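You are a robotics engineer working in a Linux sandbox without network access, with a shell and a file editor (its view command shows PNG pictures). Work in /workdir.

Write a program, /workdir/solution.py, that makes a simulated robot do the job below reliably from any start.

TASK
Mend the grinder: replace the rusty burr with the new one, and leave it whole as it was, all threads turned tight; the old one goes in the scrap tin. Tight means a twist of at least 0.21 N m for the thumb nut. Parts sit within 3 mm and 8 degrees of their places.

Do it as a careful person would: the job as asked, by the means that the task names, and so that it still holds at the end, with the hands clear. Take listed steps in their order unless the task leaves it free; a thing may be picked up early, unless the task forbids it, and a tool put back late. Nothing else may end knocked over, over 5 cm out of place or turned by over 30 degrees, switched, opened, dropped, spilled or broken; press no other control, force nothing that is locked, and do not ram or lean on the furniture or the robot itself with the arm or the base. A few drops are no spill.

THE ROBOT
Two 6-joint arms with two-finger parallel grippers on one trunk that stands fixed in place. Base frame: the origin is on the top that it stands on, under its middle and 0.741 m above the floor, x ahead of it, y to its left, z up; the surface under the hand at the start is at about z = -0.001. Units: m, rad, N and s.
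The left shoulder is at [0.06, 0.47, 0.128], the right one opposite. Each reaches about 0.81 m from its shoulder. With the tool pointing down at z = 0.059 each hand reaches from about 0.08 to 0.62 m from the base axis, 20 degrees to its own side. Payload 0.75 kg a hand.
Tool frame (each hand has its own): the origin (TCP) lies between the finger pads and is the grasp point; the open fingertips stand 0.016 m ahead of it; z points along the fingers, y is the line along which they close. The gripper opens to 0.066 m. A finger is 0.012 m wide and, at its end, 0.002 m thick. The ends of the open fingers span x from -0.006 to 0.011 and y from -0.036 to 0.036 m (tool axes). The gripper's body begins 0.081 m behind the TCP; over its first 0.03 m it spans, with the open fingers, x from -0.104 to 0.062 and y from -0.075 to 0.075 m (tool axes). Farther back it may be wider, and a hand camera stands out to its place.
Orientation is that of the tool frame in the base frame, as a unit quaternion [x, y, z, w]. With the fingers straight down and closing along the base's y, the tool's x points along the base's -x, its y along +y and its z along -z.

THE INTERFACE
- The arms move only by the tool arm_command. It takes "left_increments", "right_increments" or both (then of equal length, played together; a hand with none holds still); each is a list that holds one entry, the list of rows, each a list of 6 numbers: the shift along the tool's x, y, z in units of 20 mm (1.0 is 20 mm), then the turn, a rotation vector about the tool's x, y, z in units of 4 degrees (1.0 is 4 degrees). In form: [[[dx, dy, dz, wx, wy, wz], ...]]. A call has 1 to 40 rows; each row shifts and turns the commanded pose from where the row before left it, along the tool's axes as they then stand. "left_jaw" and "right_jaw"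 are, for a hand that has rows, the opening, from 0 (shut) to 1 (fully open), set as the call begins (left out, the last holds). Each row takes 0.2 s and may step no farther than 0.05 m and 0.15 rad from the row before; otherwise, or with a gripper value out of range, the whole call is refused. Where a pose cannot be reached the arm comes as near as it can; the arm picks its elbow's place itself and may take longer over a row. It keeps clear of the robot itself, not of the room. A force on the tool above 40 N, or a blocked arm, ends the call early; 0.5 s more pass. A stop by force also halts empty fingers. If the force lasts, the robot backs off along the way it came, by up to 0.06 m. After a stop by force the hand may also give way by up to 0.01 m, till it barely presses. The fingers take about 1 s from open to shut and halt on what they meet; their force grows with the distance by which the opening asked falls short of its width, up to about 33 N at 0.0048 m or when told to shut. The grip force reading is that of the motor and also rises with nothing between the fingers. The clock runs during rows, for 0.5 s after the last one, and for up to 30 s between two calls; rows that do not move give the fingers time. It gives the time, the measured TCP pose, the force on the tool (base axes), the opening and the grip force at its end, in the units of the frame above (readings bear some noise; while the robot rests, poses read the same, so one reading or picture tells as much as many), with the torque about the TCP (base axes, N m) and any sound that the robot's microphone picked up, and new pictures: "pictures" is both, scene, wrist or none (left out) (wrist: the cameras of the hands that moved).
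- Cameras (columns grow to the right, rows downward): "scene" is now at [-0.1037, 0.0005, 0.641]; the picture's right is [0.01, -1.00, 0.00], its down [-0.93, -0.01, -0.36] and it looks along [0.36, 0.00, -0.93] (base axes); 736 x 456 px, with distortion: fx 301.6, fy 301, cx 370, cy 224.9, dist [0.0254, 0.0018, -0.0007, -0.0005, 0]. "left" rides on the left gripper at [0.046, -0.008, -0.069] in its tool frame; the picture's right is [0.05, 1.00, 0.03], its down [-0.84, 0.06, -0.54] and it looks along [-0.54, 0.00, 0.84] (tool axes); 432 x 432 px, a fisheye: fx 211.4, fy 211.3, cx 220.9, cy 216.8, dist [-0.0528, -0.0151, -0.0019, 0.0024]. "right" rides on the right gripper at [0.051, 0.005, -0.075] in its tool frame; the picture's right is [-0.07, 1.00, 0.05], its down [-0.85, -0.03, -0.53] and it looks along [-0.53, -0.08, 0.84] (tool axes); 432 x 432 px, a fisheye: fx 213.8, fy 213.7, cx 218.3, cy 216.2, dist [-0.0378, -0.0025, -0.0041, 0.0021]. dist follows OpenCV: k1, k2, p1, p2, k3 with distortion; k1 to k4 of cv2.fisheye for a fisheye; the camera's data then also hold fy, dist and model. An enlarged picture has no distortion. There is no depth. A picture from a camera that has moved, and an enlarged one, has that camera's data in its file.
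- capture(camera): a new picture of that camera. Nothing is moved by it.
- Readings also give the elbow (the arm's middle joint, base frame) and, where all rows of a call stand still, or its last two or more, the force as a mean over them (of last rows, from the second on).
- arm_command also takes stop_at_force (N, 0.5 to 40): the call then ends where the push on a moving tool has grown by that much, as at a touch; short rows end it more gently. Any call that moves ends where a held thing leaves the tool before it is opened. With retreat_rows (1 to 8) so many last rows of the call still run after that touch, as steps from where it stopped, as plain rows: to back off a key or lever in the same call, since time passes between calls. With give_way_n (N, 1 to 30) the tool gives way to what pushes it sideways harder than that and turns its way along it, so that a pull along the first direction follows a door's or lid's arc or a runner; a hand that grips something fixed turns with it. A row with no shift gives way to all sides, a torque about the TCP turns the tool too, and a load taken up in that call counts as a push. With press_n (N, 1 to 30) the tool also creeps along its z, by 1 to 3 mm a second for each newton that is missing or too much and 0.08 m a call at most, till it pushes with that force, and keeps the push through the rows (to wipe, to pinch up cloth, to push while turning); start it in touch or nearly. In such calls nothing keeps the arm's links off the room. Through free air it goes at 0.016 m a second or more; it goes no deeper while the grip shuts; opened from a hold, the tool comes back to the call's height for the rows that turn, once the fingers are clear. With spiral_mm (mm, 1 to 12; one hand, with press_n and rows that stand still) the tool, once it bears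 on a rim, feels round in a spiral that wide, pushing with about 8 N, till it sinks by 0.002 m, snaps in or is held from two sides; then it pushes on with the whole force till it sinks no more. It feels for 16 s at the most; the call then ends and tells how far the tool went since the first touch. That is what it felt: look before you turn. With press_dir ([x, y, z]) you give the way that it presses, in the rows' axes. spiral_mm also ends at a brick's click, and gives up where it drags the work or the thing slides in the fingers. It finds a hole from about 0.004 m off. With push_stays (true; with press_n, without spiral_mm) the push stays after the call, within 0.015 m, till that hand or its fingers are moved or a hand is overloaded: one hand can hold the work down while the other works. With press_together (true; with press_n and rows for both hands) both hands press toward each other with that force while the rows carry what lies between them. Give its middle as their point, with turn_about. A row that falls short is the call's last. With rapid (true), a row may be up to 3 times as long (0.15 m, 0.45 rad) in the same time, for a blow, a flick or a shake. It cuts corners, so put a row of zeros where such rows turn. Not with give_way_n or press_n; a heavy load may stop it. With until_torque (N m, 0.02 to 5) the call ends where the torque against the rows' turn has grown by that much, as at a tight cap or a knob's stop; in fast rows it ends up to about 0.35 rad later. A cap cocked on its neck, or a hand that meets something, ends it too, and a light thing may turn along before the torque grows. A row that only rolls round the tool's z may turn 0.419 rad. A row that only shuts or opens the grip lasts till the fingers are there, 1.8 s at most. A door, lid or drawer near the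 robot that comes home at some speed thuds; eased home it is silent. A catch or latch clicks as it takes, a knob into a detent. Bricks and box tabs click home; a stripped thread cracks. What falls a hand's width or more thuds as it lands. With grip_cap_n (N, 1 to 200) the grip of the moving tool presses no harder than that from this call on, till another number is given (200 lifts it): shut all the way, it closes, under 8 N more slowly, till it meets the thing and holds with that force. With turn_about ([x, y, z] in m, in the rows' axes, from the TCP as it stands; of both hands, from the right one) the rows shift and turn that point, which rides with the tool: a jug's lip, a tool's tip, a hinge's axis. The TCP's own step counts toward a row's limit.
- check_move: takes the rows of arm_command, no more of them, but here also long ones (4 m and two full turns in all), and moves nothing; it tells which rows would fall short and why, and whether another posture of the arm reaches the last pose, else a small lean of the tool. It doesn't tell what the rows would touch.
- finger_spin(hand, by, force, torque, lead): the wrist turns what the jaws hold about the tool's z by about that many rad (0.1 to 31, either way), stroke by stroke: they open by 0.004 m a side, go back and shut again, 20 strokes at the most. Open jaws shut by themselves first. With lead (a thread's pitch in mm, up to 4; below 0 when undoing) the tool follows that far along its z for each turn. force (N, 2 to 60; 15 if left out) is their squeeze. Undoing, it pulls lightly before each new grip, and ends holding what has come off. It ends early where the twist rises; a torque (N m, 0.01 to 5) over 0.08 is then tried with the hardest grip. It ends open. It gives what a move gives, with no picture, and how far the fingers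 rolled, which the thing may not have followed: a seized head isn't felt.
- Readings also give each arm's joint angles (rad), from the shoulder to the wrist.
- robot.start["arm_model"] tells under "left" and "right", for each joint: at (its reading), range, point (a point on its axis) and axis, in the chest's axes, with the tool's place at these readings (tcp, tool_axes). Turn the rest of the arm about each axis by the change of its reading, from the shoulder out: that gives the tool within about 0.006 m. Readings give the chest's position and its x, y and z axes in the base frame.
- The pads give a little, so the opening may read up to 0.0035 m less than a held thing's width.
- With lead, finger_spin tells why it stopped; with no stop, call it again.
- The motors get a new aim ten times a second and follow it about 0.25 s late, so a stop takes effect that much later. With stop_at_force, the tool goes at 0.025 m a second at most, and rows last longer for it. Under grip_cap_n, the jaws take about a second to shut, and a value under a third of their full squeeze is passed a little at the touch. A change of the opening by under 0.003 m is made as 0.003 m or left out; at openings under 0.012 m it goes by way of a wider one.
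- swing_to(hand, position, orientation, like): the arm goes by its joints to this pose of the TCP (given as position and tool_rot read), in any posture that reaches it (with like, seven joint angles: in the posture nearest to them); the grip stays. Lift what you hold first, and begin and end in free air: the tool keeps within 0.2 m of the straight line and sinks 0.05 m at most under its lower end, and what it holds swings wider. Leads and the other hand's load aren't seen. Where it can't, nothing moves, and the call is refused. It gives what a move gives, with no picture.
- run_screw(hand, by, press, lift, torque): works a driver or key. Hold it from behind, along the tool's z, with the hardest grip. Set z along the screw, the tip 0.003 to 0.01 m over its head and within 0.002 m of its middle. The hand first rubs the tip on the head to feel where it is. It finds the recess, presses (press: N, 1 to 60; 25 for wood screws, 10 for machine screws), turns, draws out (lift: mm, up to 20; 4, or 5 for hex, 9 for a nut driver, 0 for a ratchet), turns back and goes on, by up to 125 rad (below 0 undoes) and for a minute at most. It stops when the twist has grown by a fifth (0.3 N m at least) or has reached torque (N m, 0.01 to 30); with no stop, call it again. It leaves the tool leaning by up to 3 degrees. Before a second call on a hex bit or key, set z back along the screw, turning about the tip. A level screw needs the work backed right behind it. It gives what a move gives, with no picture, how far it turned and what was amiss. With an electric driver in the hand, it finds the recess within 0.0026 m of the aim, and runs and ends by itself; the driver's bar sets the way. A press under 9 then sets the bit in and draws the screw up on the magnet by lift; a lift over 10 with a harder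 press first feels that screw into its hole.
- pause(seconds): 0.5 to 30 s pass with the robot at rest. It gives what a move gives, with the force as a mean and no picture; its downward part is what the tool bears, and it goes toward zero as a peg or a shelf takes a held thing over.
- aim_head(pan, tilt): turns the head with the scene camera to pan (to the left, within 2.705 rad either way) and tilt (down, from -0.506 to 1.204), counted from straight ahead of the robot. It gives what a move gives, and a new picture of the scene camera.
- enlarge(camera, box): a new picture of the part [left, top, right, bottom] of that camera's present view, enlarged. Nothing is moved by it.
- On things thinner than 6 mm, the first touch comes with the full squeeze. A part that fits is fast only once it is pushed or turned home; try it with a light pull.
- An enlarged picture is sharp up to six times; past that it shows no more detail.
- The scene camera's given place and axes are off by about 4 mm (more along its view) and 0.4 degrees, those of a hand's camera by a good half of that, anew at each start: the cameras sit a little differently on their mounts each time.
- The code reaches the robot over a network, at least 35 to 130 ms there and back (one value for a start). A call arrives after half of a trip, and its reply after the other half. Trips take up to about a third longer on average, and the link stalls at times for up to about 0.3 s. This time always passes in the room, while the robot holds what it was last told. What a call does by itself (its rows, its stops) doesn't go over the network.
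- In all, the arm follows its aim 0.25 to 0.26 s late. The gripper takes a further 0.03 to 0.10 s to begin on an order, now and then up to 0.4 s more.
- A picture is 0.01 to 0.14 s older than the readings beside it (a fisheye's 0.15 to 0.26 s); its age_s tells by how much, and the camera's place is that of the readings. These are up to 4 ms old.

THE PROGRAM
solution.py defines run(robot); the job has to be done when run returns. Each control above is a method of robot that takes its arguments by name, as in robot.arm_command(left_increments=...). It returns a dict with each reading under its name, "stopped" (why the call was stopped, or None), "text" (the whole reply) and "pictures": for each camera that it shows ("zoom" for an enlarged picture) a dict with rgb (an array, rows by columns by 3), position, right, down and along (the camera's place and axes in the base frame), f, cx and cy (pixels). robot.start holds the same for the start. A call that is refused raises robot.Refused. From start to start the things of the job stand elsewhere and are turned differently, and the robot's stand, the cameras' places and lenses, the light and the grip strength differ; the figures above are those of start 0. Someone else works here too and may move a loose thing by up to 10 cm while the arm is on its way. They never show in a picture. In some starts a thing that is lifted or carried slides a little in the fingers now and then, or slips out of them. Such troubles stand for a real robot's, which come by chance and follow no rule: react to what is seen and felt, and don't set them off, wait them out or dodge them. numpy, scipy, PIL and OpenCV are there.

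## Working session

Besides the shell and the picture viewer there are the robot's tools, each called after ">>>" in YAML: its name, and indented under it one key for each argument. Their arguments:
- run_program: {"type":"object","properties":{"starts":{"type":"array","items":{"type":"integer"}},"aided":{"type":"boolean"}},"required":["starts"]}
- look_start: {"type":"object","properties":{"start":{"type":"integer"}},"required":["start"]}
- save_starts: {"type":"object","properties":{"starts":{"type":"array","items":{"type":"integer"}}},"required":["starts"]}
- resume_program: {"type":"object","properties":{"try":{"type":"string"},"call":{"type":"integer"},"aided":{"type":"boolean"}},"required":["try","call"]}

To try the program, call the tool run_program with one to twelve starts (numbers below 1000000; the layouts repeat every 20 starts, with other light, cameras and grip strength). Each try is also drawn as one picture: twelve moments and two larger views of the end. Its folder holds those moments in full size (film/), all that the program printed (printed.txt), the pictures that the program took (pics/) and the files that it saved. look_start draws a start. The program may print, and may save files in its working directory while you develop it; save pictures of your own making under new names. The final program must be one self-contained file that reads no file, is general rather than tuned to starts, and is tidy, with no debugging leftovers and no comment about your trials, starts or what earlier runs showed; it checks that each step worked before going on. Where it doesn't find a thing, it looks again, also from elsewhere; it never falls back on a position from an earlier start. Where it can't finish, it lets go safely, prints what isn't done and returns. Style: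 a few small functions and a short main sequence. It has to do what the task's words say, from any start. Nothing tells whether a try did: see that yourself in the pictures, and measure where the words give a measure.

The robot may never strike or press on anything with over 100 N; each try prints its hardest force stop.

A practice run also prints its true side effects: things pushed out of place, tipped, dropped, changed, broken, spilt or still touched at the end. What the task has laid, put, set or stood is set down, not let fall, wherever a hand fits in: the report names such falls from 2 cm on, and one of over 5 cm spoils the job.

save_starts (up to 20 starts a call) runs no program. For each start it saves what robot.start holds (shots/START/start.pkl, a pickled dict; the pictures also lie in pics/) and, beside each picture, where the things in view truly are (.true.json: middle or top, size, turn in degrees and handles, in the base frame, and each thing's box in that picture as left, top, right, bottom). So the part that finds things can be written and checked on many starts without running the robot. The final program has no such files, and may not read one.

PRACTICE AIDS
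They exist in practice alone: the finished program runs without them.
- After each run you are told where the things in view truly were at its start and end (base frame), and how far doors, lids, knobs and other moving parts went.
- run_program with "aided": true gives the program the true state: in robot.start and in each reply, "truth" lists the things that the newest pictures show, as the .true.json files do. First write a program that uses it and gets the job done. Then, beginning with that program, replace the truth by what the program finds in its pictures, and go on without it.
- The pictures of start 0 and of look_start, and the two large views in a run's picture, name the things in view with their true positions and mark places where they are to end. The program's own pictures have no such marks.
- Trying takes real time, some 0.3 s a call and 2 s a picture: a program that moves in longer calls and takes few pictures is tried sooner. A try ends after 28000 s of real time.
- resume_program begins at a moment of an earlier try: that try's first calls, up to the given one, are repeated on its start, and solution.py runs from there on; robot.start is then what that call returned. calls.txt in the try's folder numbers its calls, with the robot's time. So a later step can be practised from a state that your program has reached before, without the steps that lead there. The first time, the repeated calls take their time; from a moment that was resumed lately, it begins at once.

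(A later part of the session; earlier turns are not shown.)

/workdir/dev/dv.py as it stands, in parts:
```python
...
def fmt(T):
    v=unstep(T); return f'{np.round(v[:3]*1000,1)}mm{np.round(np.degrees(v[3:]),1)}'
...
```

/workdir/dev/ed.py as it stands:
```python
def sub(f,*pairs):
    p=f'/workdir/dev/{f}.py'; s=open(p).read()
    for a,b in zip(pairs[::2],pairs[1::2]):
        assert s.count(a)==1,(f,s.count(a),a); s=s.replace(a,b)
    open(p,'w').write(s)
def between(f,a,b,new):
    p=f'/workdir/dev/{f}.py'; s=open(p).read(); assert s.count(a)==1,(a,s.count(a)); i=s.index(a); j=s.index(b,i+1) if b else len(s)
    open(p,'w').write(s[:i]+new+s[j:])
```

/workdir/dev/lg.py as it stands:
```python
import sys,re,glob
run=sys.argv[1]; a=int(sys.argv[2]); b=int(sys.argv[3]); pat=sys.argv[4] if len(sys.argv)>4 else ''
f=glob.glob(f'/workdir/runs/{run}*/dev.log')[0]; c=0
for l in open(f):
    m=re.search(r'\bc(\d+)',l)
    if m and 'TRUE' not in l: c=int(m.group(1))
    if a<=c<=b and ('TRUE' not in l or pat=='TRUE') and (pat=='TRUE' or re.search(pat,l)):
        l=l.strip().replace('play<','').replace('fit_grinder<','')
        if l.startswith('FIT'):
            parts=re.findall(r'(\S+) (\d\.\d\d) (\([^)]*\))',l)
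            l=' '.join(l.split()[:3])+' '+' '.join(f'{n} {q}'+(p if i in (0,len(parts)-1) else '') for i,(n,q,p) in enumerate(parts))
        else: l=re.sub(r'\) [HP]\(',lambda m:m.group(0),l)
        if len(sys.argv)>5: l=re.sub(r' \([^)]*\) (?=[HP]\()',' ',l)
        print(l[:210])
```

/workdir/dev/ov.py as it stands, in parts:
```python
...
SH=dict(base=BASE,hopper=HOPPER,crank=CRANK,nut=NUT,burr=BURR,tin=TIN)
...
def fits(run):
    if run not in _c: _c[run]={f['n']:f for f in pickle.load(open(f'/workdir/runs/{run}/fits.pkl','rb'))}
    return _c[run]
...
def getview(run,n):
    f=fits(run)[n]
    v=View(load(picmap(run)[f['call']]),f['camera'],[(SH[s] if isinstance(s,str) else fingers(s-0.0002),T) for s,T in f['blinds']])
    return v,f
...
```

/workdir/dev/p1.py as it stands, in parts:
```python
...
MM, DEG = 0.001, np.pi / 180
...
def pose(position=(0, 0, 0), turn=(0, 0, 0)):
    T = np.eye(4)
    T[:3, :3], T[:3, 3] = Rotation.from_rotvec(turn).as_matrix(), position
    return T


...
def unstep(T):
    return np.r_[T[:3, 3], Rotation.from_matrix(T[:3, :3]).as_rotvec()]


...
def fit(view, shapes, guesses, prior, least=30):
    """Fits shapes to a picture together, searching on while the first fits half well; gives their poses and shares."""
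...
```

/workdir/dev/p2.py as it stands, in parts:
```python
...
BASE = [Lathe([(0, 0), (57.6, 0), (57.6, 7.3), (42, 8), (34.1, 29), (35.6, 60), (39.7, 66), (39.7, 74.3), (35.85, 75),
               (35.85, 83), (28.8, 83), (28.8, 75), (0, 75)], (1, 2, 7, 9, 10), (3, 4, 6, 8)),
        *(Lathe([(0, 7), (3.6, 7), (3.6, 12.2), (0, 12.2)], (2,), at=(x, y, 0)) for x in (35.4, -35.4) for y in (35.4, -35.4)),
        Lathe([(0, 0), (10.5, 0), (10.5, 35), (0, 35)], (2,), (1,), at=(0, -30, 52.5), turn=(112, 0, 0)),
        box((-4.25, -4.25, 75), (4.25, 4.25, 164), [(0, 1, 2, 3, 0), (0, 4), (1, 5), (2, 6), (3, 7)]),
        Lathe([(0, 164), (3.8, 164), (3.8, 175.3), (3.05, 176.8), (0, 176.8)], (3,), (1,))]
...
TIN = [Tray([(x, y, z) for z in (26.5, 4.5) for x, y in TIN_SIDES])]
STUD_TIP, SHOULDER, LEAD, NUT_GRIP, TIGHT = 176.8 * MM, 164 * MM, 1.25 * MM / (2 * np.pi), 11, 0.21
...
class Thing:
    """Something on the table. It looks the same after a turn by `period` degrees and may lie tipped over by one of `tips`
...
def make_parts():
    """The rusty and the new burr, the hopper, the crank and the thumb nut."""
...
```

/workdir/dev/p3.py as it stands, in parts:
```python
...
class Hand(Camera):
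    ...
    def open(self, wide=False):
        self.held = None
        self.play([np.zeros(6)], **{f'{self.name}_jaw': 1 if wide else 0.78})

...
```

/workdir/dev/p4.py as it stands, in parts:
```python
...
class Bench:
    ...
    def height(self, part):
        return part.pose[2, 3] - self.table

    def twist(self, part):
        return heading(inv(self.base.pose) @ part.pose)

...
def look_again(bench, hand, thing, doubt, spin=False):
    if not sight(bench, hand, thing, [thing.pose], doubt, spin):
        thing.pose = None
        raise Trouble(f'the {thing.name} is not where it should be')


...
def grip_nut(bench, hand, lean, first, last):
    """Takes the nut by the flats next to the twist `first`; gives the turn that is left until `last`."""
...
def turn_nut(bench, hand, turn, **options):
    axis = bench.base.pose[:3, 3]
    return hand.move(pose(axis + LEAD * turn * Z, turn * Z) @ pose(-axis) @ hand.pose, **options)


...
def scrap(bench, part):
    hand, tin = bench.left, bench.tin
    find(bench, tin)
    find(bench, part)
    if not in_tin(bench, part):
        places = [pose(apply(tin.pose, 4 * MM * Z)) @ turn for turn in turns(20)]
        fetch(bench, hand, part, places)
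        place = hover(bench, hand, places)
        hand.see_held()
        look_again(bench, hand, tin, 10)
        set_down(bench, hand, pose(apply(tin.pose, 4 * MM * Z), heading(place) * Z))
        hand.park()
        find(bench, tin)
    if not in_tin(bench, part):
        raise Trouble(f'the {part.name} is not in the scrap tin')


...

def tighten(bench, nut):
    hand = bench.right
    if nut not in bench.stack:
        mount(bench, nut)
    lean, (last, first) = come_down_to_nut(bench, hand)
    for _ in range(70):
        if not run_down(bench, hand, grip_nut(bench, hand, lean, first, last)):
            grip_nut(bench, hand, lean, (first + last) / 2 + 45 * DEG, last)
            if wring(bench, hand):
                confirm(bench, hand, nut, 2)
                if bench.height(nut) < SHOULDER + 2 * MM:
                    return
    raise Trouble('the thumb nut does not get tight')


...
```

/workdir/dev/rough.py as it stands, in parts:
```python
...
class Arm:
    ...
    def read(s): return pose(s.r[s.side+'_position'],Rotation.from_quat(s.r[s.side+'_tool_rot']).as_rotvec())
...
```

```bash
cd /workdir/dev; python3 lg.py 026_start38 1038 1064 '' s; echo; python3 lg.py 026_start38 1239 1282 '' s; echo; python3 lg.py 026_start28 1185 1214 '' s
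```

```text
FIT343 c1038 locate<confirm base 0.89(2.1,1.1,-0.0|h-0.0 t0.2,-0.5) burr 0.74 hopper 0.96 crank 0.83 nut 0.90(0.7,-0.0,-0.1|h-0.6 t0.1,-0.8)
c1039 t1239 r move<lower H(-0.2,4.0,187.7|h179.7 t0.5,-11.3) F[10 13  4] M0.05 w51.0
c1040 t1240 r move<lower H(1.0,0.4,186.1|h178.9 t1.2,-11.2) F[10 13  4] M0.07 w51.0
c1041 t1241 r move<settle H(-1.1,-0.2,182.7|h179.1 t0.3,-12.2) F[10 14  3] M0.08 w51.0
c1042 t1242 r close<grip_nut H(-1.2,-0.3,182.8|h179.3 t0.1,-12.4) F[0 0 0] M-0.04 w28.0
c1043 t1247 r move<turn_nut P(-0.1,-0.6,170.0|h-59.5 t-0.0,1.0) F[-4 -9  0] M0.10 w28.0
c1044 t1248 r open<run_down H(0.2,-0.0,181.4|h74.8 t1.3,-13.0) F[0 0 2] M0.07 w52.0
c1045 t1249 r move<lift H(1.6,-0.9,186.9|h74.6 t1.0,-12.8) F[ -6 -12  -5] M0.02 w52.0
c1046 t1250 r move<lift H(-0.4,-0.3,200.0|h74.8 t1.1,-12.9) F[ -7 -13  -6] M-0.04 w52.0
c1047 t1254 r move<go H(-1.0,-0.3,199.0|h-150.1 t-0.2,-12.1) F[-10 -12  -7] M-0.05 w52.0
c1048 t1255 r rest<look<locate H(-1.0,-0.4,199.0|h-150.1 t-0.2,-12.1) F[ -9 -13  -6] M-0.10 w52.0
FIT344 c1049 locate<confirm base 0.90(-0.3,0.3,0.0|h-0.1 t0.2,-0.0) burr 0.88 hopper 0.97 crank 0.84 nut 0.85(0.1,-0.4,0.8|h-0.5 t0.3,0.4)
c1050 t1256 r move<lower H(-0.5,0.2,195.8|h-149.8 t0.2,-12.0) F[-4 -4  0] M-0.04 w52.0
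c1051 t1257 r move<lower H(0.2,0.2,194.1|h-150.0 t0.5,-12.0) F[4 5 4] M0.08 w52.0
c1052 t1258 r move<lower H(-0.2,0.2,188.2|h-150.1 t0.6,-11.9) F[6 6 4] M0.04 w52.0
c1053 t1258 r move<lower H(-0.4,0.5,185.6|h-150.1 t0.6,-11.9) F[6 7 4] M0.02 w52.0
c1054 t1259 r move<lower H(-0.4,0.6,185.5|h-150.0 t0.6,-11.9) F[1 2 2] M-0.04 w52.0
c1055 t1260 r move<lower H(0.4,-0.1,183.4|h-149.7 t0.9,-11.6) F[6 8 4] M0.02 w52.0
c1056 t1261 r close<grip_nut H(0.3,0.1,183.3|h-149.7 t0.8,-11.8) F[3 5 1] M0.02 w28.0
c1057 t1265 r move<turn_nut P(-0.2,0.0,169.7|h165.2 t0.6,-0.4) F[-3 -9  0] M0.11 w28.0
c1058 t1266 r open<run_down H(1.0,-1.6,183.3|h74.8 t1.0,-11.8) F[ -7 -13  -5] M0.05 w51.0
c1059 t1267 r move<lift H(1.1,-1.9,191.6|h74.9 t1.0,-11.8) F[ -7 -12  -6] M0.01 w51.0
c1060 t1268 r move<lift H(0.5,-1.9,201.9|h74.9 t1.0,-11.7) F[ -7 -13  -6] M0.06 w51.0
c1061 t1272 r move<go H(0.2,-0.3,197.9|h-150.6 t-0.3,-11.7) F[-10 -11  -6] M-0.05 w51.0
c1062 t1273 r rest<look<locate H(0.0,-0.3,198.0|h-150.6 t-0.2,-11.8) F[-10 -12  -6] M-0.08 w51.0
FIT345 c1063 locate<confirm base 0.91(0.3,-0.1,0.2|h-0.2 t-0.1,-0.1) burr 0.89 hopper 0.97 crank 0.86 nut 0.87(-0.1,-0.3,0.7|h-1.1 t-0.5,0.2)
c1064 t1274 r move<lower H(-0.2,-0.5,197.3|h-150.3 t-0.4,-11.7) F[-4 -5 -1] M0.00 w51.0

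c1239 t1514 r rest<look<locate H(0.2,0.0,170.0|h-149.8 t1.1,-11.4) F[4 6 1] M0.03 w52.0
FIT357 c1240 locate<confirm base 0.94(0.3,0.5,-0.4|h-0.0 t0.0,-0.2) burr 0.59 hopper 0.87 crank 0.83 nut 0.81(0.4,0.1,-0.1|h1.6 t-0.6,0.0)
c1241 t1516 r move<settle H(1.2,-1.0,180.0|h-148.4 t0.6,-11.6) F[-6 -9 -5] M-0.05 w52.0
c1242 t1516 r move<settle H(-0.8,0.8,180.4|h-148.4 t-0.2,-11.8) F[0 0 2] M0.02 w52.0
c1243 t1517 r move<settle H(-0.7,0.5,174.9|h-148.0 t-0.0,-11.7) F[4 5 4] M0.03 w52.0
c1244 t1518 r close<grip_nut H(-0.1,-0.8,174.5|h-148.1 t0.3,-11.8) F[ 6  9 11] M0.10 w28.0
c1245 t1527 r move<turn_nut P(0.4,-1.5,164.5|h-5.0 t-0.4,0.6) F[ -4 -10   0] M0.10 w28.0
c1246 t1528 r move<turn_nut P(0.2,-1.4,164.3|h-14.4 t-0.4,0.7) F[ -6 -11   0] M0.13 w28.0
c1247 t1529 r open<run_down H(-0.2,-0.6,174.9|h75.3 t0.8,-11.7) F[ -8 -13  -6] M0.06 w51.0
c1248 t1530 r move<lift H(0.3,-0.9,184.0|h75.2 t0.9,-11.7) F[ -8 -12  -6] M0.04 w51.0
c1249 t1531 r move<lift H(-0.3,-0.7,193.8|h74.9 t0.8,-11.7) F[ -7 -12  -5] M0.03 w51.0
c1250 t1535 r move<go H(0.5,0.8,192.6|h-150.4 t-0.4,-11.8) F[ -9 -12  -5] M-0.08 w51.0
c1251 t1536 r rest<look<locate H(0.3,0.8,192.8|h-150.4 t-0.4,-11.8) F[ -9 -12  -6] M-0.11 w51.0
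FIT358 c1252 locate<confirm base 0.82(-0.2,-0.4,0.2|h0.0 t-0.1,0.1) burr 0.69 hopper 0.94 crank 0.77 nut 0.83(0.2,-0.4,0.9|h-0.9 t0.6,0.0)
c1253 t1538 r move<lower H(-0.6,0.1,192.1|h-150.0 t-0.3,-12.0) F[-4 -5 -2] M-0.07 w51.0
c1254 t1538 r move<lower H(-0.3,-0.3,190.4|h-150.0 t-0.1,-11.8) F[2 4 5] M0.07 w51.0
c1255 t1539 r move<lower H(-0.3,0.1,188.7|h-150.2 t-0.1,-11.7) F[2 2 4] M0.09 w51.0
c1256 t1540 r move<lower H(-0.3,0.3,184.8|h-150.3 t-0.1,-11.7) F[2 2 3] M0.08 w51.0
c1257 t1541 r move<lower H(0.5,0.2,177.6|h-150.5 t0.4,-11.5) F[4 5 4] M0.07 w51.0
c1258 t1542 r close<grip_nut H(0.6,-0.2,177.1|h-150.7 t0.5,-11.4) F[-1 -1  2] M0.03 w28.0
c1259 t1552 r move<turn_nut P(0.2,-0.8,164.0|h-140.5 t1.1,-0.5) F[ -6 -12  -1] M0.12 w28.0
c1260 t1553 r move<turn_nut P(0.2,-0.7,163.9|h-149.6 t1.0,-0.5) F[ -7 -13  -1] M0.14 w28.0
c1261 t1554 r open<run_down H(-0.5,-0.2,178.3|h74.8 t0.7,-11.1) F[ -7 -13  -6] M0.10 w51.0
c1262 t1555 r move<lift H(-0.6,-0.0,186.6|h74.4 t0.8,-11.2) F[ -7 -13  -6] M0.05 w51.0
c1263 t1556 r move<lift H(-0.3,-0.3,197.1|h74.4 t0.8,-11.2) F[ -8 -14  -6] M0.02 w51.0
c1264 t1560 r move<go H(1.1,1.0,192.5|h-149.9 t0.3,-11.5) F[ -8 -11  -6] M-0.05 w51.0
c1265 t1562 r rest<look<locate H(1.0,1.1,192.7|h-149.9 t0.4,-11.6) F[ -9 -12  -6] M-0.10 w51.0
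FIT359 c1266 locate<confirm base 0.88(0.3,-0.0,0.0|h0.0 t-0.0,0.0) burr 0.72 hopper 0.94 crank 0.73 nut 0.85(-0.2,0.3,1.0|h-0.4 t-0.4,0.5)
c1267 t1563 r move<lower H(0.3,1.2,191.5|h-149.9 t0.3,-11.5) F[2 4 4] M0.05 w51.0
c1268 t1564 r move<lower H(-1.3,0.2,185.3|h-150.1 t0.7,-12.0) F[3 4 3] M0.04 w51.0
c1269 t1564 r move<lower H(-1.2,-0.2,181.3|h-150.3 t0.9,-11.9) F[4 5 2] M0.00 w51.0
c1270 t1565 r move<lower H(0.4,0.1,177.8|h-150.3 t1.3,-11.6) F[4 6 3] M0.01 w51.0
c1271 t1566 r move<settle H(0.3,0.9,169.4|h-150.5 t1.3,-11.5) F[11 15  4] M0.06 w51.0
c1272 t1567 r move<settle H(0.8,0.8,175.5|h-150.1 t-0.4,-12.2) F[11 14  4] M0.04 w51.0
c1273 t1568 r close<grip_nut H(0.4,0.0,175.9|h-149.7 t-0.6,-12.3) F[12 15  4] M0.09 w28.0
c1274 t1576 r move<turn_nut P(-0.7,-1.5,163.9|h84.5 t-0.1,0.8) F[ -4 -10 -10] M0.12 w28.0
c1275 t1578 r move<turn_nut P(-0.7,-1.4,163.8|h74.5 t-0.6,0.9) F[ -7 -14 -12] M0.11 w28.0
c1276 t1579 r open<run_down H(-1.0,-1.5,175.7|h75.0 t-1.0,-12.2) F[3 6 0] M-0.06 w51.0
c1277 t1580 r move<lift H(-0.9,-1.7,185.4|h75.1 t-0.7,-12.3) F[-2 -3 -5] M0.08 w51.0
c1278 t1581 r move<lift H(-0.4,-2.0,204.5|h74.9 t0.1,-12.5) F[ -7 -14  -6] M0.05 w51.0
c1279 t1585 r move<go H(-0.4,-0.5,190.8|h-150.3 t0.2,-12.0) F[ -9 -12  -5] M-0.07 w51.0
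c1280 t1586 r rest<look<locate H(-0.4,-0.5,190.8|h-150.2 t0.2,-12.0) F[-5 -7 -3] M-0.04 w51.0
FIT360 c1281 locate<confirm base 0.87(-0.4,-0.0,-0.3|h0.1 t-0.0,0.1) burr 0.70 hopper 0.96 crank 0.68 nut 0.86(-0.1,0.2,0.4|h-0.1 t0.0,-0.5)
c1282 t1587 r move<lower H(-0.2,-0.3,190.6|h-150.4 t0.1,-11.8) F[-6 -8 -4] M-0.01 w51.0

c1185 t1455 r rest<look<locate H(0.3,-0.8,197.8|h-173.0 t0.2,-11.6) F[ -9 -12  -5] M-0.04 w52.0
FIT221 c1186 locate<confirm base 0.93(0.4,-0.3,0.1|h0.1 t-0.1,-0.1) burr 0.78 hopper 0.87 crank 0.88 nut 0.90(-0.2,-0.0,0.1|h0.4 t-0.4,-0.0)
c1187 t1457 r move<lower H(-0.9,0.6,195.1|h-171.9 t-0.3,-12.1) F[3 4 4] M-0.01 w52.0
c1188 t1458 r move<lower H(-0.8,0.8,189.9|h-171.9 t-0.0,-12.1) F[4 7 3] M-0.02 w52.0
c1189 t1458 r move<lower H(0.6,-0.3,185.0|h-171.8 t0.7,-11.8) F[2 5 2] M0.06 w52.0
c1190 t1459 r move<lower H(0.2,-0.1,184.3|h-171.9 t0.5,-11.8) F[4 6 4] M-0.02 w52.0
c1191 t1460 r move<lower H(-0.2,0.1,182.7|h-171.9 t0.5,-11.8) F[4 6 3] M-0.01 w52.0
c1192 t1461 r move<settle H(-0.5,0.3,179.6|h-171.9 t0.4,-11.9) F[4 5 4] M0.03 w52.0
c1193 t1463 r close<grip_nut H(-0.2,-0.6,178.7|h-171.9 t0.8,-11.7) F[ 0 -2  1] M0.08 w28.1
c1194 t1466 r move<turn_nut P(0.7,-0.4,167.9|h7.7 t0.1,0.1) F[ -5 -10   0] M0.08 w28.1
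c1195 t1467 r open<run_down H(-0.5,-0.0,178.4|h97.5 t1.1,-12.2) F[3 8 4] M-0.05 w51.0
c1196 t1468 r move<lift H(0.1,-0.6,189.3|h97.2 t1.2,-12.2) F[ -6 -11  -4] M0.02 w51.0
c1197 t1469 r move<lift H(-0.0,-0.4,196.2|h97.4 t1.0,-12.2) F[ -6 -11  -5] M0.03 w51.0
c1198 t1472 r move<go H(0.7,1.3,197.7|h-173.1 t-0.0,-11.9) F[-8 -9 -4] M-0.04 w51.0
c1199 t1474 r rest<look<locate H(0.7,1.3,197.7|h-173.1 t-0.0,-11.9) F[-4 -6 -2] M-0.03 w51.0
FIT222 c1200 locate<confirm base 0.93(0.2,-0.1,-0.1|h-0.1 t-0.1,-0.0) burr 0.53 hopper 0.87 crank 0.88 nut 0.87(0.1,0.1,-0.2|h-0.8 t-0.1,-0.3)
c1201 t1475 r move<lower H(-0.4,1.8,196.0|h-173.1 t-0.4,-12.1) F[2 2 4] M0.00 w51.0
c1202 t1476 r move<lower H(-0.3,1.3,192.0|h-172.9 t-0.2,-12.0) F[-1 -2  0] M-0.06 w51.0
c1203 t1477 r move<lower H(-0.5,-1.5,186.4|h-173.0 t0.8,-11.9) F[4 7 3] M-0.02 w51.0
c1204 t1478 r move<lower H(-0.4,-0.3,184.2|h-173.0 t0.6,-11.9) F[4 6 4] M0.02 w51.0
c1205 t1478 r move<lower H(-0.4,-0.6,180.3|h-172.9 t0.8,-11.8) F[4 8 4] M0.06 w51.0
c1206 t1480 r close<grip_nut H(0.2,-0.7,179.9|h-172.8 t0.7,-11.4) F[-1 -2 -1] M0.02 w28.1
c1207 t1483 r move<turn_nut P(0.7,-0.7,167.3|h-82.7 t-0.5,0.1) F[-3 -8 -2] M0.06 w28.1
c1208 t1484 r open<run_down H(-0.6,-0.9,179.3|h97.5 t1.3,-11.8) F[4 8 3] M-0.02 w51.2
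c1209 t1486 r move<lift H(0.9,-1.6,191.3|h97.3 t1.0,-11.4) F[ -6 -12  -5] M0.08 w51.2
c1210 t1486 r move<lift H(0.5,-0.2,197.4|h97.1 t1.1,-11.9) F[ -6 -11  -6] M0.03 w51.2
c1211 t1489 r move<go H(-0.4,-1.1,195.2|h-172.6 t-0.3,-12.1) F[ -8 -10  -4] M-0.06 w51.2
c1212 t1491 r rest<look<locate H(-0.4,-1.0,195.3|h-172.6 t-0.3,-12.1) F[ -8 -12  -5] M-0.08 w51.2
FIT223 c1213 locate<confirm base 0.92(-0.5,0.2,0.1|h-0.0 t0.1,0.1) burr 0.92 hopper 0.87 crank 0.87 nut 0.89(0.1,-0.3,0.2|h0.3 t0.3,0.2)
c1214 t1492 r move<lower H(-0.5,-0.7,194.8|h-172.0 t-0.3,-12.1) F[-3 -4  0] M0.02 w51.2
```

```bash
cd /workdir/dev; OMP_NUM_THREADS=1 python3 ov.py 026_start38 344 345 358 360; cat > t21.py <<'EOF'
from ov import *
run=sys.argv[1]
for f in fits(run).values():
    if 'crank' in f['names'] and 'locate' in f['who'] and f['call']>int(sys.argv[2]):
        B=inv(f['poses'][0]); print(f['call'],*(n+fmt(B@T) for n,T in list(zip(f['names'],f['poses']))[1:4]),'%.1f'%((B@f['poses'][-1])[2,3]*1e3))
EOF
python3 t21.py 026_start38 900
```

```text
951 burr[-0. -0. 75.]mm[   0.1    0.1 -179.5] hopper[-0.1  0.3 75. ]mm[   0.2   -0.3 -179.3] crank[  0.   -0.1 154.3]mm[0.6 7.7 0. ] 154.3
987 burr[-0.  0. 75.]mm[   0.    -0.  -179.6] hopper[-0.1  0.3 75. ]mm[ -0.    0.2 179.3] crank[  0.1  -0.1 153.9]mm[-0.2  7.9 -0.6] 153.9
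1019 burr[-0.  0. 75.]mm[   0.1    0.  -179.6] hopper[-0.2  0.2 75. ]mm[ -0.3   0.3 179.3] crank[  0.   -0.1 153.9]mm[-0.2  6.1 -1.3] 171.6
1025 burr[-0. -0. 75.]mm[  -0.1    0.1 -179.9] hopper[-0.3  0.3 75.1]mm[ -0.    0.1 179.5] crank[  0.   -0.2 154.5]mm[1.9 7.7 0. ] 171.5
1028 burr[-0.1  0.  75. ]mm[   0.2   -0.  -179.9] hopper[-0.3  0.4 75. ]mm[ -0.2   0.2 179.4] crank[ -0.2  -0.3 153.5]mm[-0.2  6.9 -0.7] 171.4
1038 burr[-0.  0. 75.]mm[   0.     0.  -179.9] hopper[-0.3  0.4 75. ]mm[   0.2   -0.4 -179.6] crank[ -0.1   0.  154. ]mm[ 0.8  7.6 -0.1] 171.4
1049 burr[-0. -0. 75.]mm[  -0.     0.  -179.9] hopper[-0.3  0.4 74.9]mm[   0.2   -0.5 -179.6] crank[ -0.1  -0.1 154.1]mm[1.2 7.8 0.2] 170.8
1063 burr[-0.   0.1 75. ]mm[   0.    -0.2 -179.9] hopper[-0.2  0.4 75. ]mm[ -0.1   0.5 176. ] crank[  0.  -0. 154.]mm[1.2 7.7 0.3] 170.2
1077 burr[ 0. -0. 75.]mm[  -0.1    0.  -179.9] hopper[-0.3  0.4 74.9]mm[ -0.2   0.5 175.4] crank[ -0.   -0.  153.9]mm[1.1 7.7 0.3] 169.6
1091 burr[ 0.1 -0.  75. ]mm[  -0.2    0.  -179.9] hopper[-0.2  0.4 74.9]mm[ -0.2   0.5 175.3] crank[ -0.   -0.1 153.9]mm[1.1 7.6 0.4] 169.1
1108 burr[ 0.  0. 75.]mm[  -0.1   -0.1 -179.8] hopper[-0.3  0.4 75. ]mm[ -0.2   0.4 174.9] crank[ -0.   -0.1 153.9]mm[1.  7.7 0.5] 168.8
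1120 burr[-0.  0. 75.]mm[  -0.     0.1 -179.8] hopper[-0.3  0.4 75. ]mm[ -0.2   0.5 174.6] crank[ -0.1  -0.1 154. ]mm[0.9 7.5 0.5] 168.4
1135 burr[-0.  0. 75.]mm[  -0.    -0.  -179.8] hopper[-0.3  0.4 75. ]mm[ -0.2   0.4 174. ] crank[ -0.   -0.  154.1]mm[1.1 7.7 0.3] 167.9
1148 burr[-0.  -0.1 75. ]mm[   0.     0.2 -179.9] hopper[-0.3  0.4 75. ]mm[ -0.2   0.5 174.3] crank[ -0.   -0.  154.1]mm[0.9 7.7 0.5] 167.3
1164 burr[-0.  0. 75.]mm[   0.1   -0.1 -179.8] hopper[-0.2  0.4 75. ]mm[ -0.2   0.4 174.5] crank[ -0.   -0.1 154. ]mm[1.  7.7 0.5] 167.1
1180 burr[-0. -0. 75.]mm[  -0.1    0.1 -179.8] hopper[-0.3  0.4 75. ]mm[ -0.2   0.3 174.4] crank[ -0.1   0.2 153.8]mm[-0.1  6.9  0.7] 166.6
1193 burr[-0.   0.1 75. ]mm[  -0.    -0.1 -179.8] hopper[-0.3  0.3 75. ]mm[ -0.2   0.3 174.9] crank[ -0.    0.1 153.6]mm[0.4 6.1 0. ] 166.3
1209 burr[ 0.  -0.1 75. ]mm[  -0.     0.2 -179.8] hopper[-0.3  0.4 75. ]mm[ -0.2   0.3 174.5] crank[ -0.    0.2 153.5]mm[ 0.4  5.3 -0.6] 165.8
1224 burr[-0.  0. 75.]mm[  -0.    -0.1 -179.8] hopper[-0.3  0.4 75.1]mm[ -0.2   0.3 174.6] crank[ -0.1   0.2 153.4]mm[ 1.3  4.  -0.6] 165.4
1240 burr[-0.  0. 75.]mm[   0.    -0.1 -179.8] hopper[-0.2  0.2 75. ]mm[ -0.2   0.3 173.9] crank[  0.    0.1 153.9]mm[ 0.6  4.3 -1. ] 165.6
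1252 burr[-0. -0. 75.]mm[   0.1    0.  -179.8] hopper[-0.3  0.4 75.1]mm[ -0.2   0.3 170.9] crank[  0.    0.1 153.2]mm[ 1.1  2.9 -0.6] 165.1
1266 burr[ 0.  -0.1 75. ]mm[  -0.     0.1 -179.8] hopper[-0.4  0.4 75.3]mm[ -0.3   0.3 171.5] crank[ -0.1   0.1 153.3]mm[ 0.6  1.7 -0.6] 164.9
1281 burr[ 0.  -0.1 75. ]mm[  -0.1    0.1 -179.8] hopper[-0.4  0.4 75.2]mm[ -0.3   0.3 173.9] crank[ -0.1   0.2 153.3]mm[ 0.1  0.5 -0.7] 164.5
1294 burr[ 0.  0. 75.]mm[  -0.    -0.  -179.8] hopper[-0.4  0.4 75.2]mm[ -0.3   0.2 174. ] crank[ -0.    0.1 153.6]mm[ 0.5  0.4 -0.6] 164.3
1307 burr[ 0.  -0.1 75. ]mm[  -0.     0.2 -179.8] hopper[-0.1  0.2 75.1]mm[ -0.1   0.2 174. ] crank[ -0.1   0.2 153.8]mm[ 0.5  1.6 -1.1] 163.8
```

View /workdir/dev/v1.png

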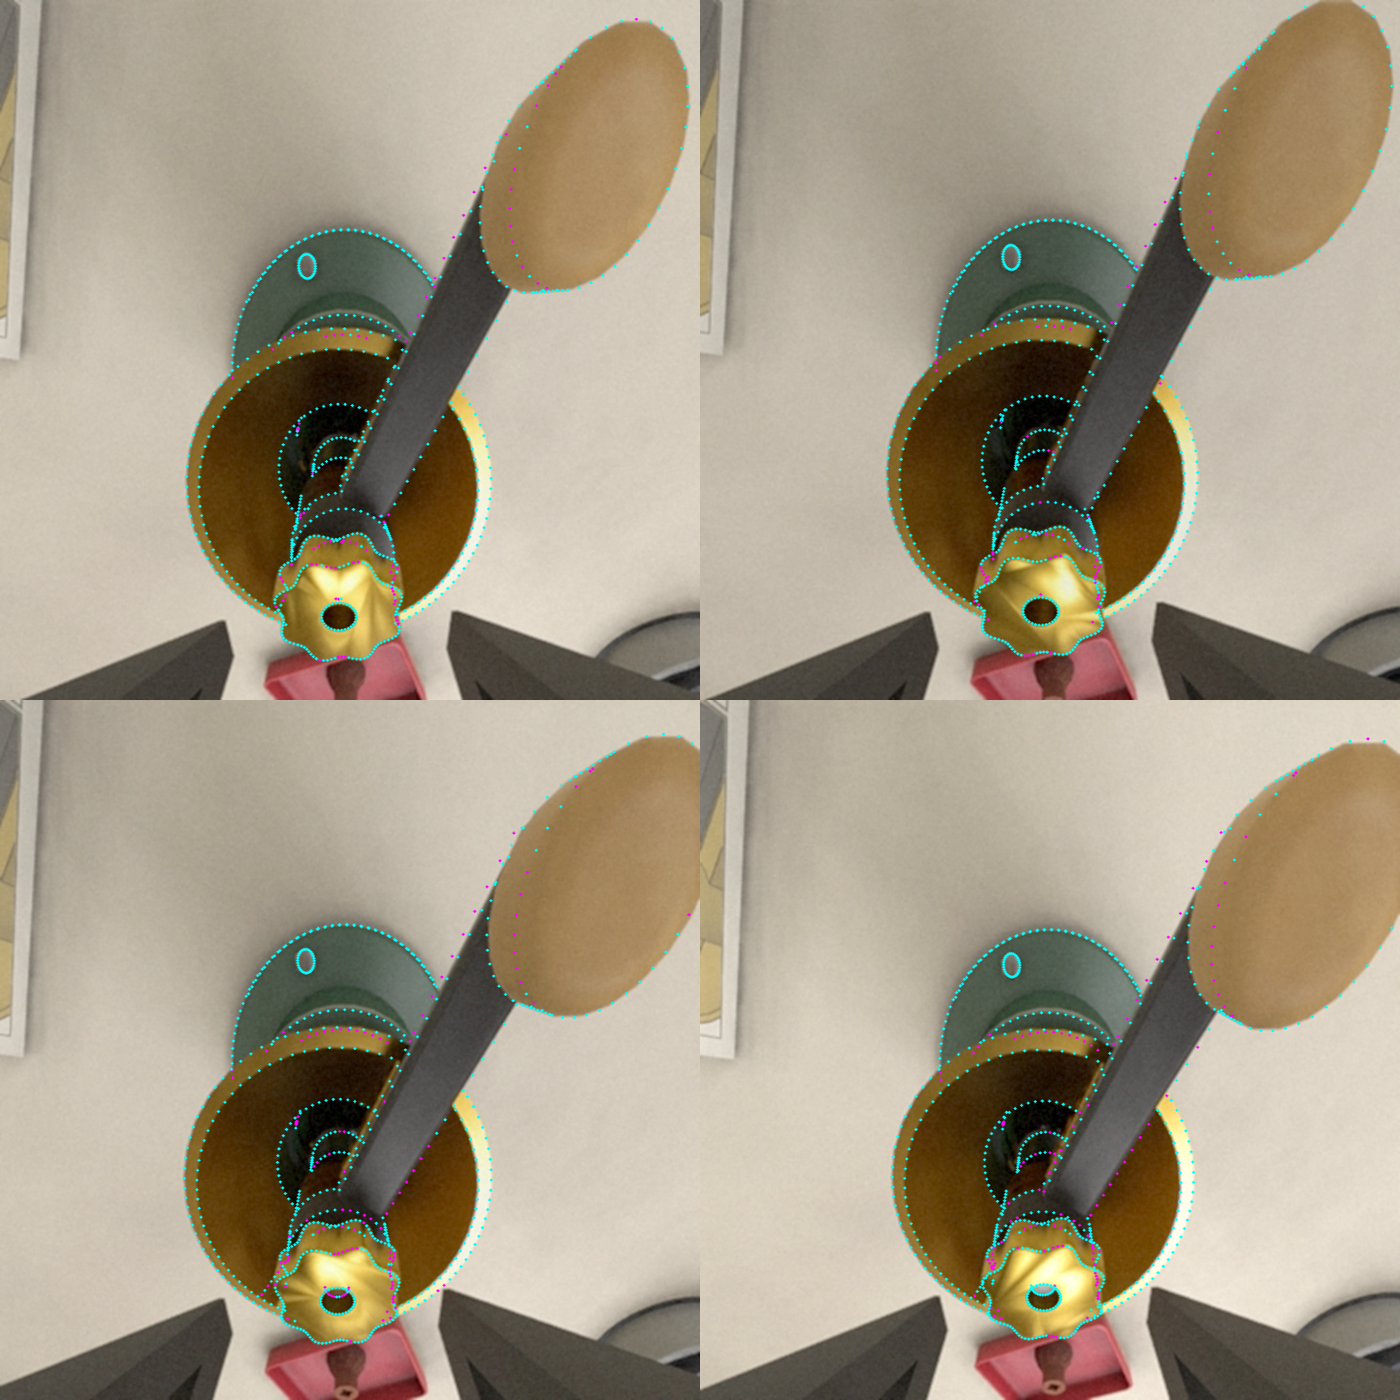

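```bash
cd /workdir/dev; python3 - <<'EOF'
from ed import *
sub('p4',"""        look_again(bench, hand, tin, 10)
""","""        look_again(bench, hand, tin, 10)
        tin.pose[2, 3] = bench.table
""",
"""                if bench.height(nut) < SHOULDER + 2 * MM:
                    return
""","""                if bench.height(nut) < SHOULDER + 2 * MM and abs(bench.twist(bench.crank)) < 7 * DEG:
                    return
                turn_nut(bench, hand, grip_nut(bench, hand, lean, last, first))
                hand.open()
""",
"""def tighten(bench, nut):
""",'''def tighten(bench, nut):
    """Screws the nut tight, backing it off again if it binds too high or pulls the crank round."""
''')
EOF
./mk.sh p1.py p2.py p3.py p4.py log.py; cd ..; python3 -c "
import ast;ast.parse(open('solution.py').read())"; cd dev; python3 -c "
from dv import *
for p in make_parts()+[Thing('t',TIN,180),Thing('g',BASE,360),Thing('g',BASE,1)]: print(p.name,[fmt(s) for s in p.spins])"
```

```text
rusty burr ['[0. 0. 0.]mm[0. 0. 0.]', '[0. 0. 0.]mm[ 0.  0. 30.]', '[0. 0. 0.]mm[ 0.  0. 60.]']
new burr ['[0. 0. 0.]mm[0. 0. 0.]', '[0. 0. 0.]mm[ 0.  0. 30.]', '[0. 0. 0.]mm[ 0.  0. 60.]']
hopper ['[0. 0. 0.]mm[0. 0. 0.]', '[0. 0. 0.]mm[ 0.  0. 30.]', '[0. 0. 0.]mm[ 0.  0. 60.]', '[0. 0. 0.]mm[ 0.  0. 90.]', '[0. 0. 0.]mm[  0.   0. 120.]', '[0. 0. 0.]mm[  0.   0. 150.]']
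crank ['[0. 0. 0.]mm[0. 0. 0.]']
thumb nut ['[0. 0. 0.]mm[0. 0. 0.]', '[0. 0. 0.]mm[ 0.   0.  22.5]', '[ 0.  0. 17.]mm[180.   0.   0.]', '[ 0.  0. 17.]mm[176.5 -35.1   0. ]']
t ['[0. 0. 0.]mm[0. 0. 0.]', '[0. 0. 0.]mm[ 0.  0. 30.]', '[0. 0. 0.]mm[ 0.  0. 60.]', '[0. 0. 0.]mm[ 0.  0. 90.]', '[0. 0. 0.]mm[  0.   0. 120.]', '[0. 0. 0.]mm[  0.   0. 150.]']
g ['[0. 0. 0.]mm[0. 0. 0.]']
g ['[0. 0. 0.]mm[0. 0. 0.]']
```

```bash
cd /workdir/dev; cat > t22.py <<'EOF'
from ov import *
from multiprocessing import Pool
rows=[]
for d in sorted(glob.glob('/workdir/runs/02[46]_*')):
    run=os.path.basename(d)
    rows+=[(run,n) for n,f in fits(run).items() if f['names'][-1]=='nut' and 'locate' in f['who']][::4]
def job(r):
    v,f=getview(*r); P,S=fit(v,[SH[s] for s in f['names']],f['guesses'],f['prior'])
    d=unstep(inv(inv(f['poses'][0])@f['poses'][-1])@inv(P[0])@P[-1])
    return [f['shares'][0],S[0],f['shares'][-1],S[-1],*(d[:3]*1e3),*(d[3:]/DEG)]
with Pool(2) as p: A=np.array(p.map(job,rows))
print(len(A)); print(np.percentile(A,[0,2,50,98,100],axis=0).round(2))
EOF
time OMP_NUM_THREADS=1 python3 t22.py
```

```text
175
[[ 0.53  0.71  0.76  0.74 -0.17 -0.36 -0.8  -0.77 -0.68 -1.28]
 [ 0.76  0.76  0.79  0.78 -0.06 -0.04 -0.41 -0.46 -0.6  -0.82]
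 [ 0.89  0.89  0.88  0.86  0.    0.   -0.08  0.   -0.01 -0.  ]
 [ 0.97  0.97  0.95  0.94  0.07  0.04  0.08  0.39  0.3   0.46]
 [ 0.98  0.98  0.96  0.94  0.29  0.07  0.17  0.71  0.45  1.02]]
real	0m42.104s
user	1m20.908s
sys	0m1.502s
```

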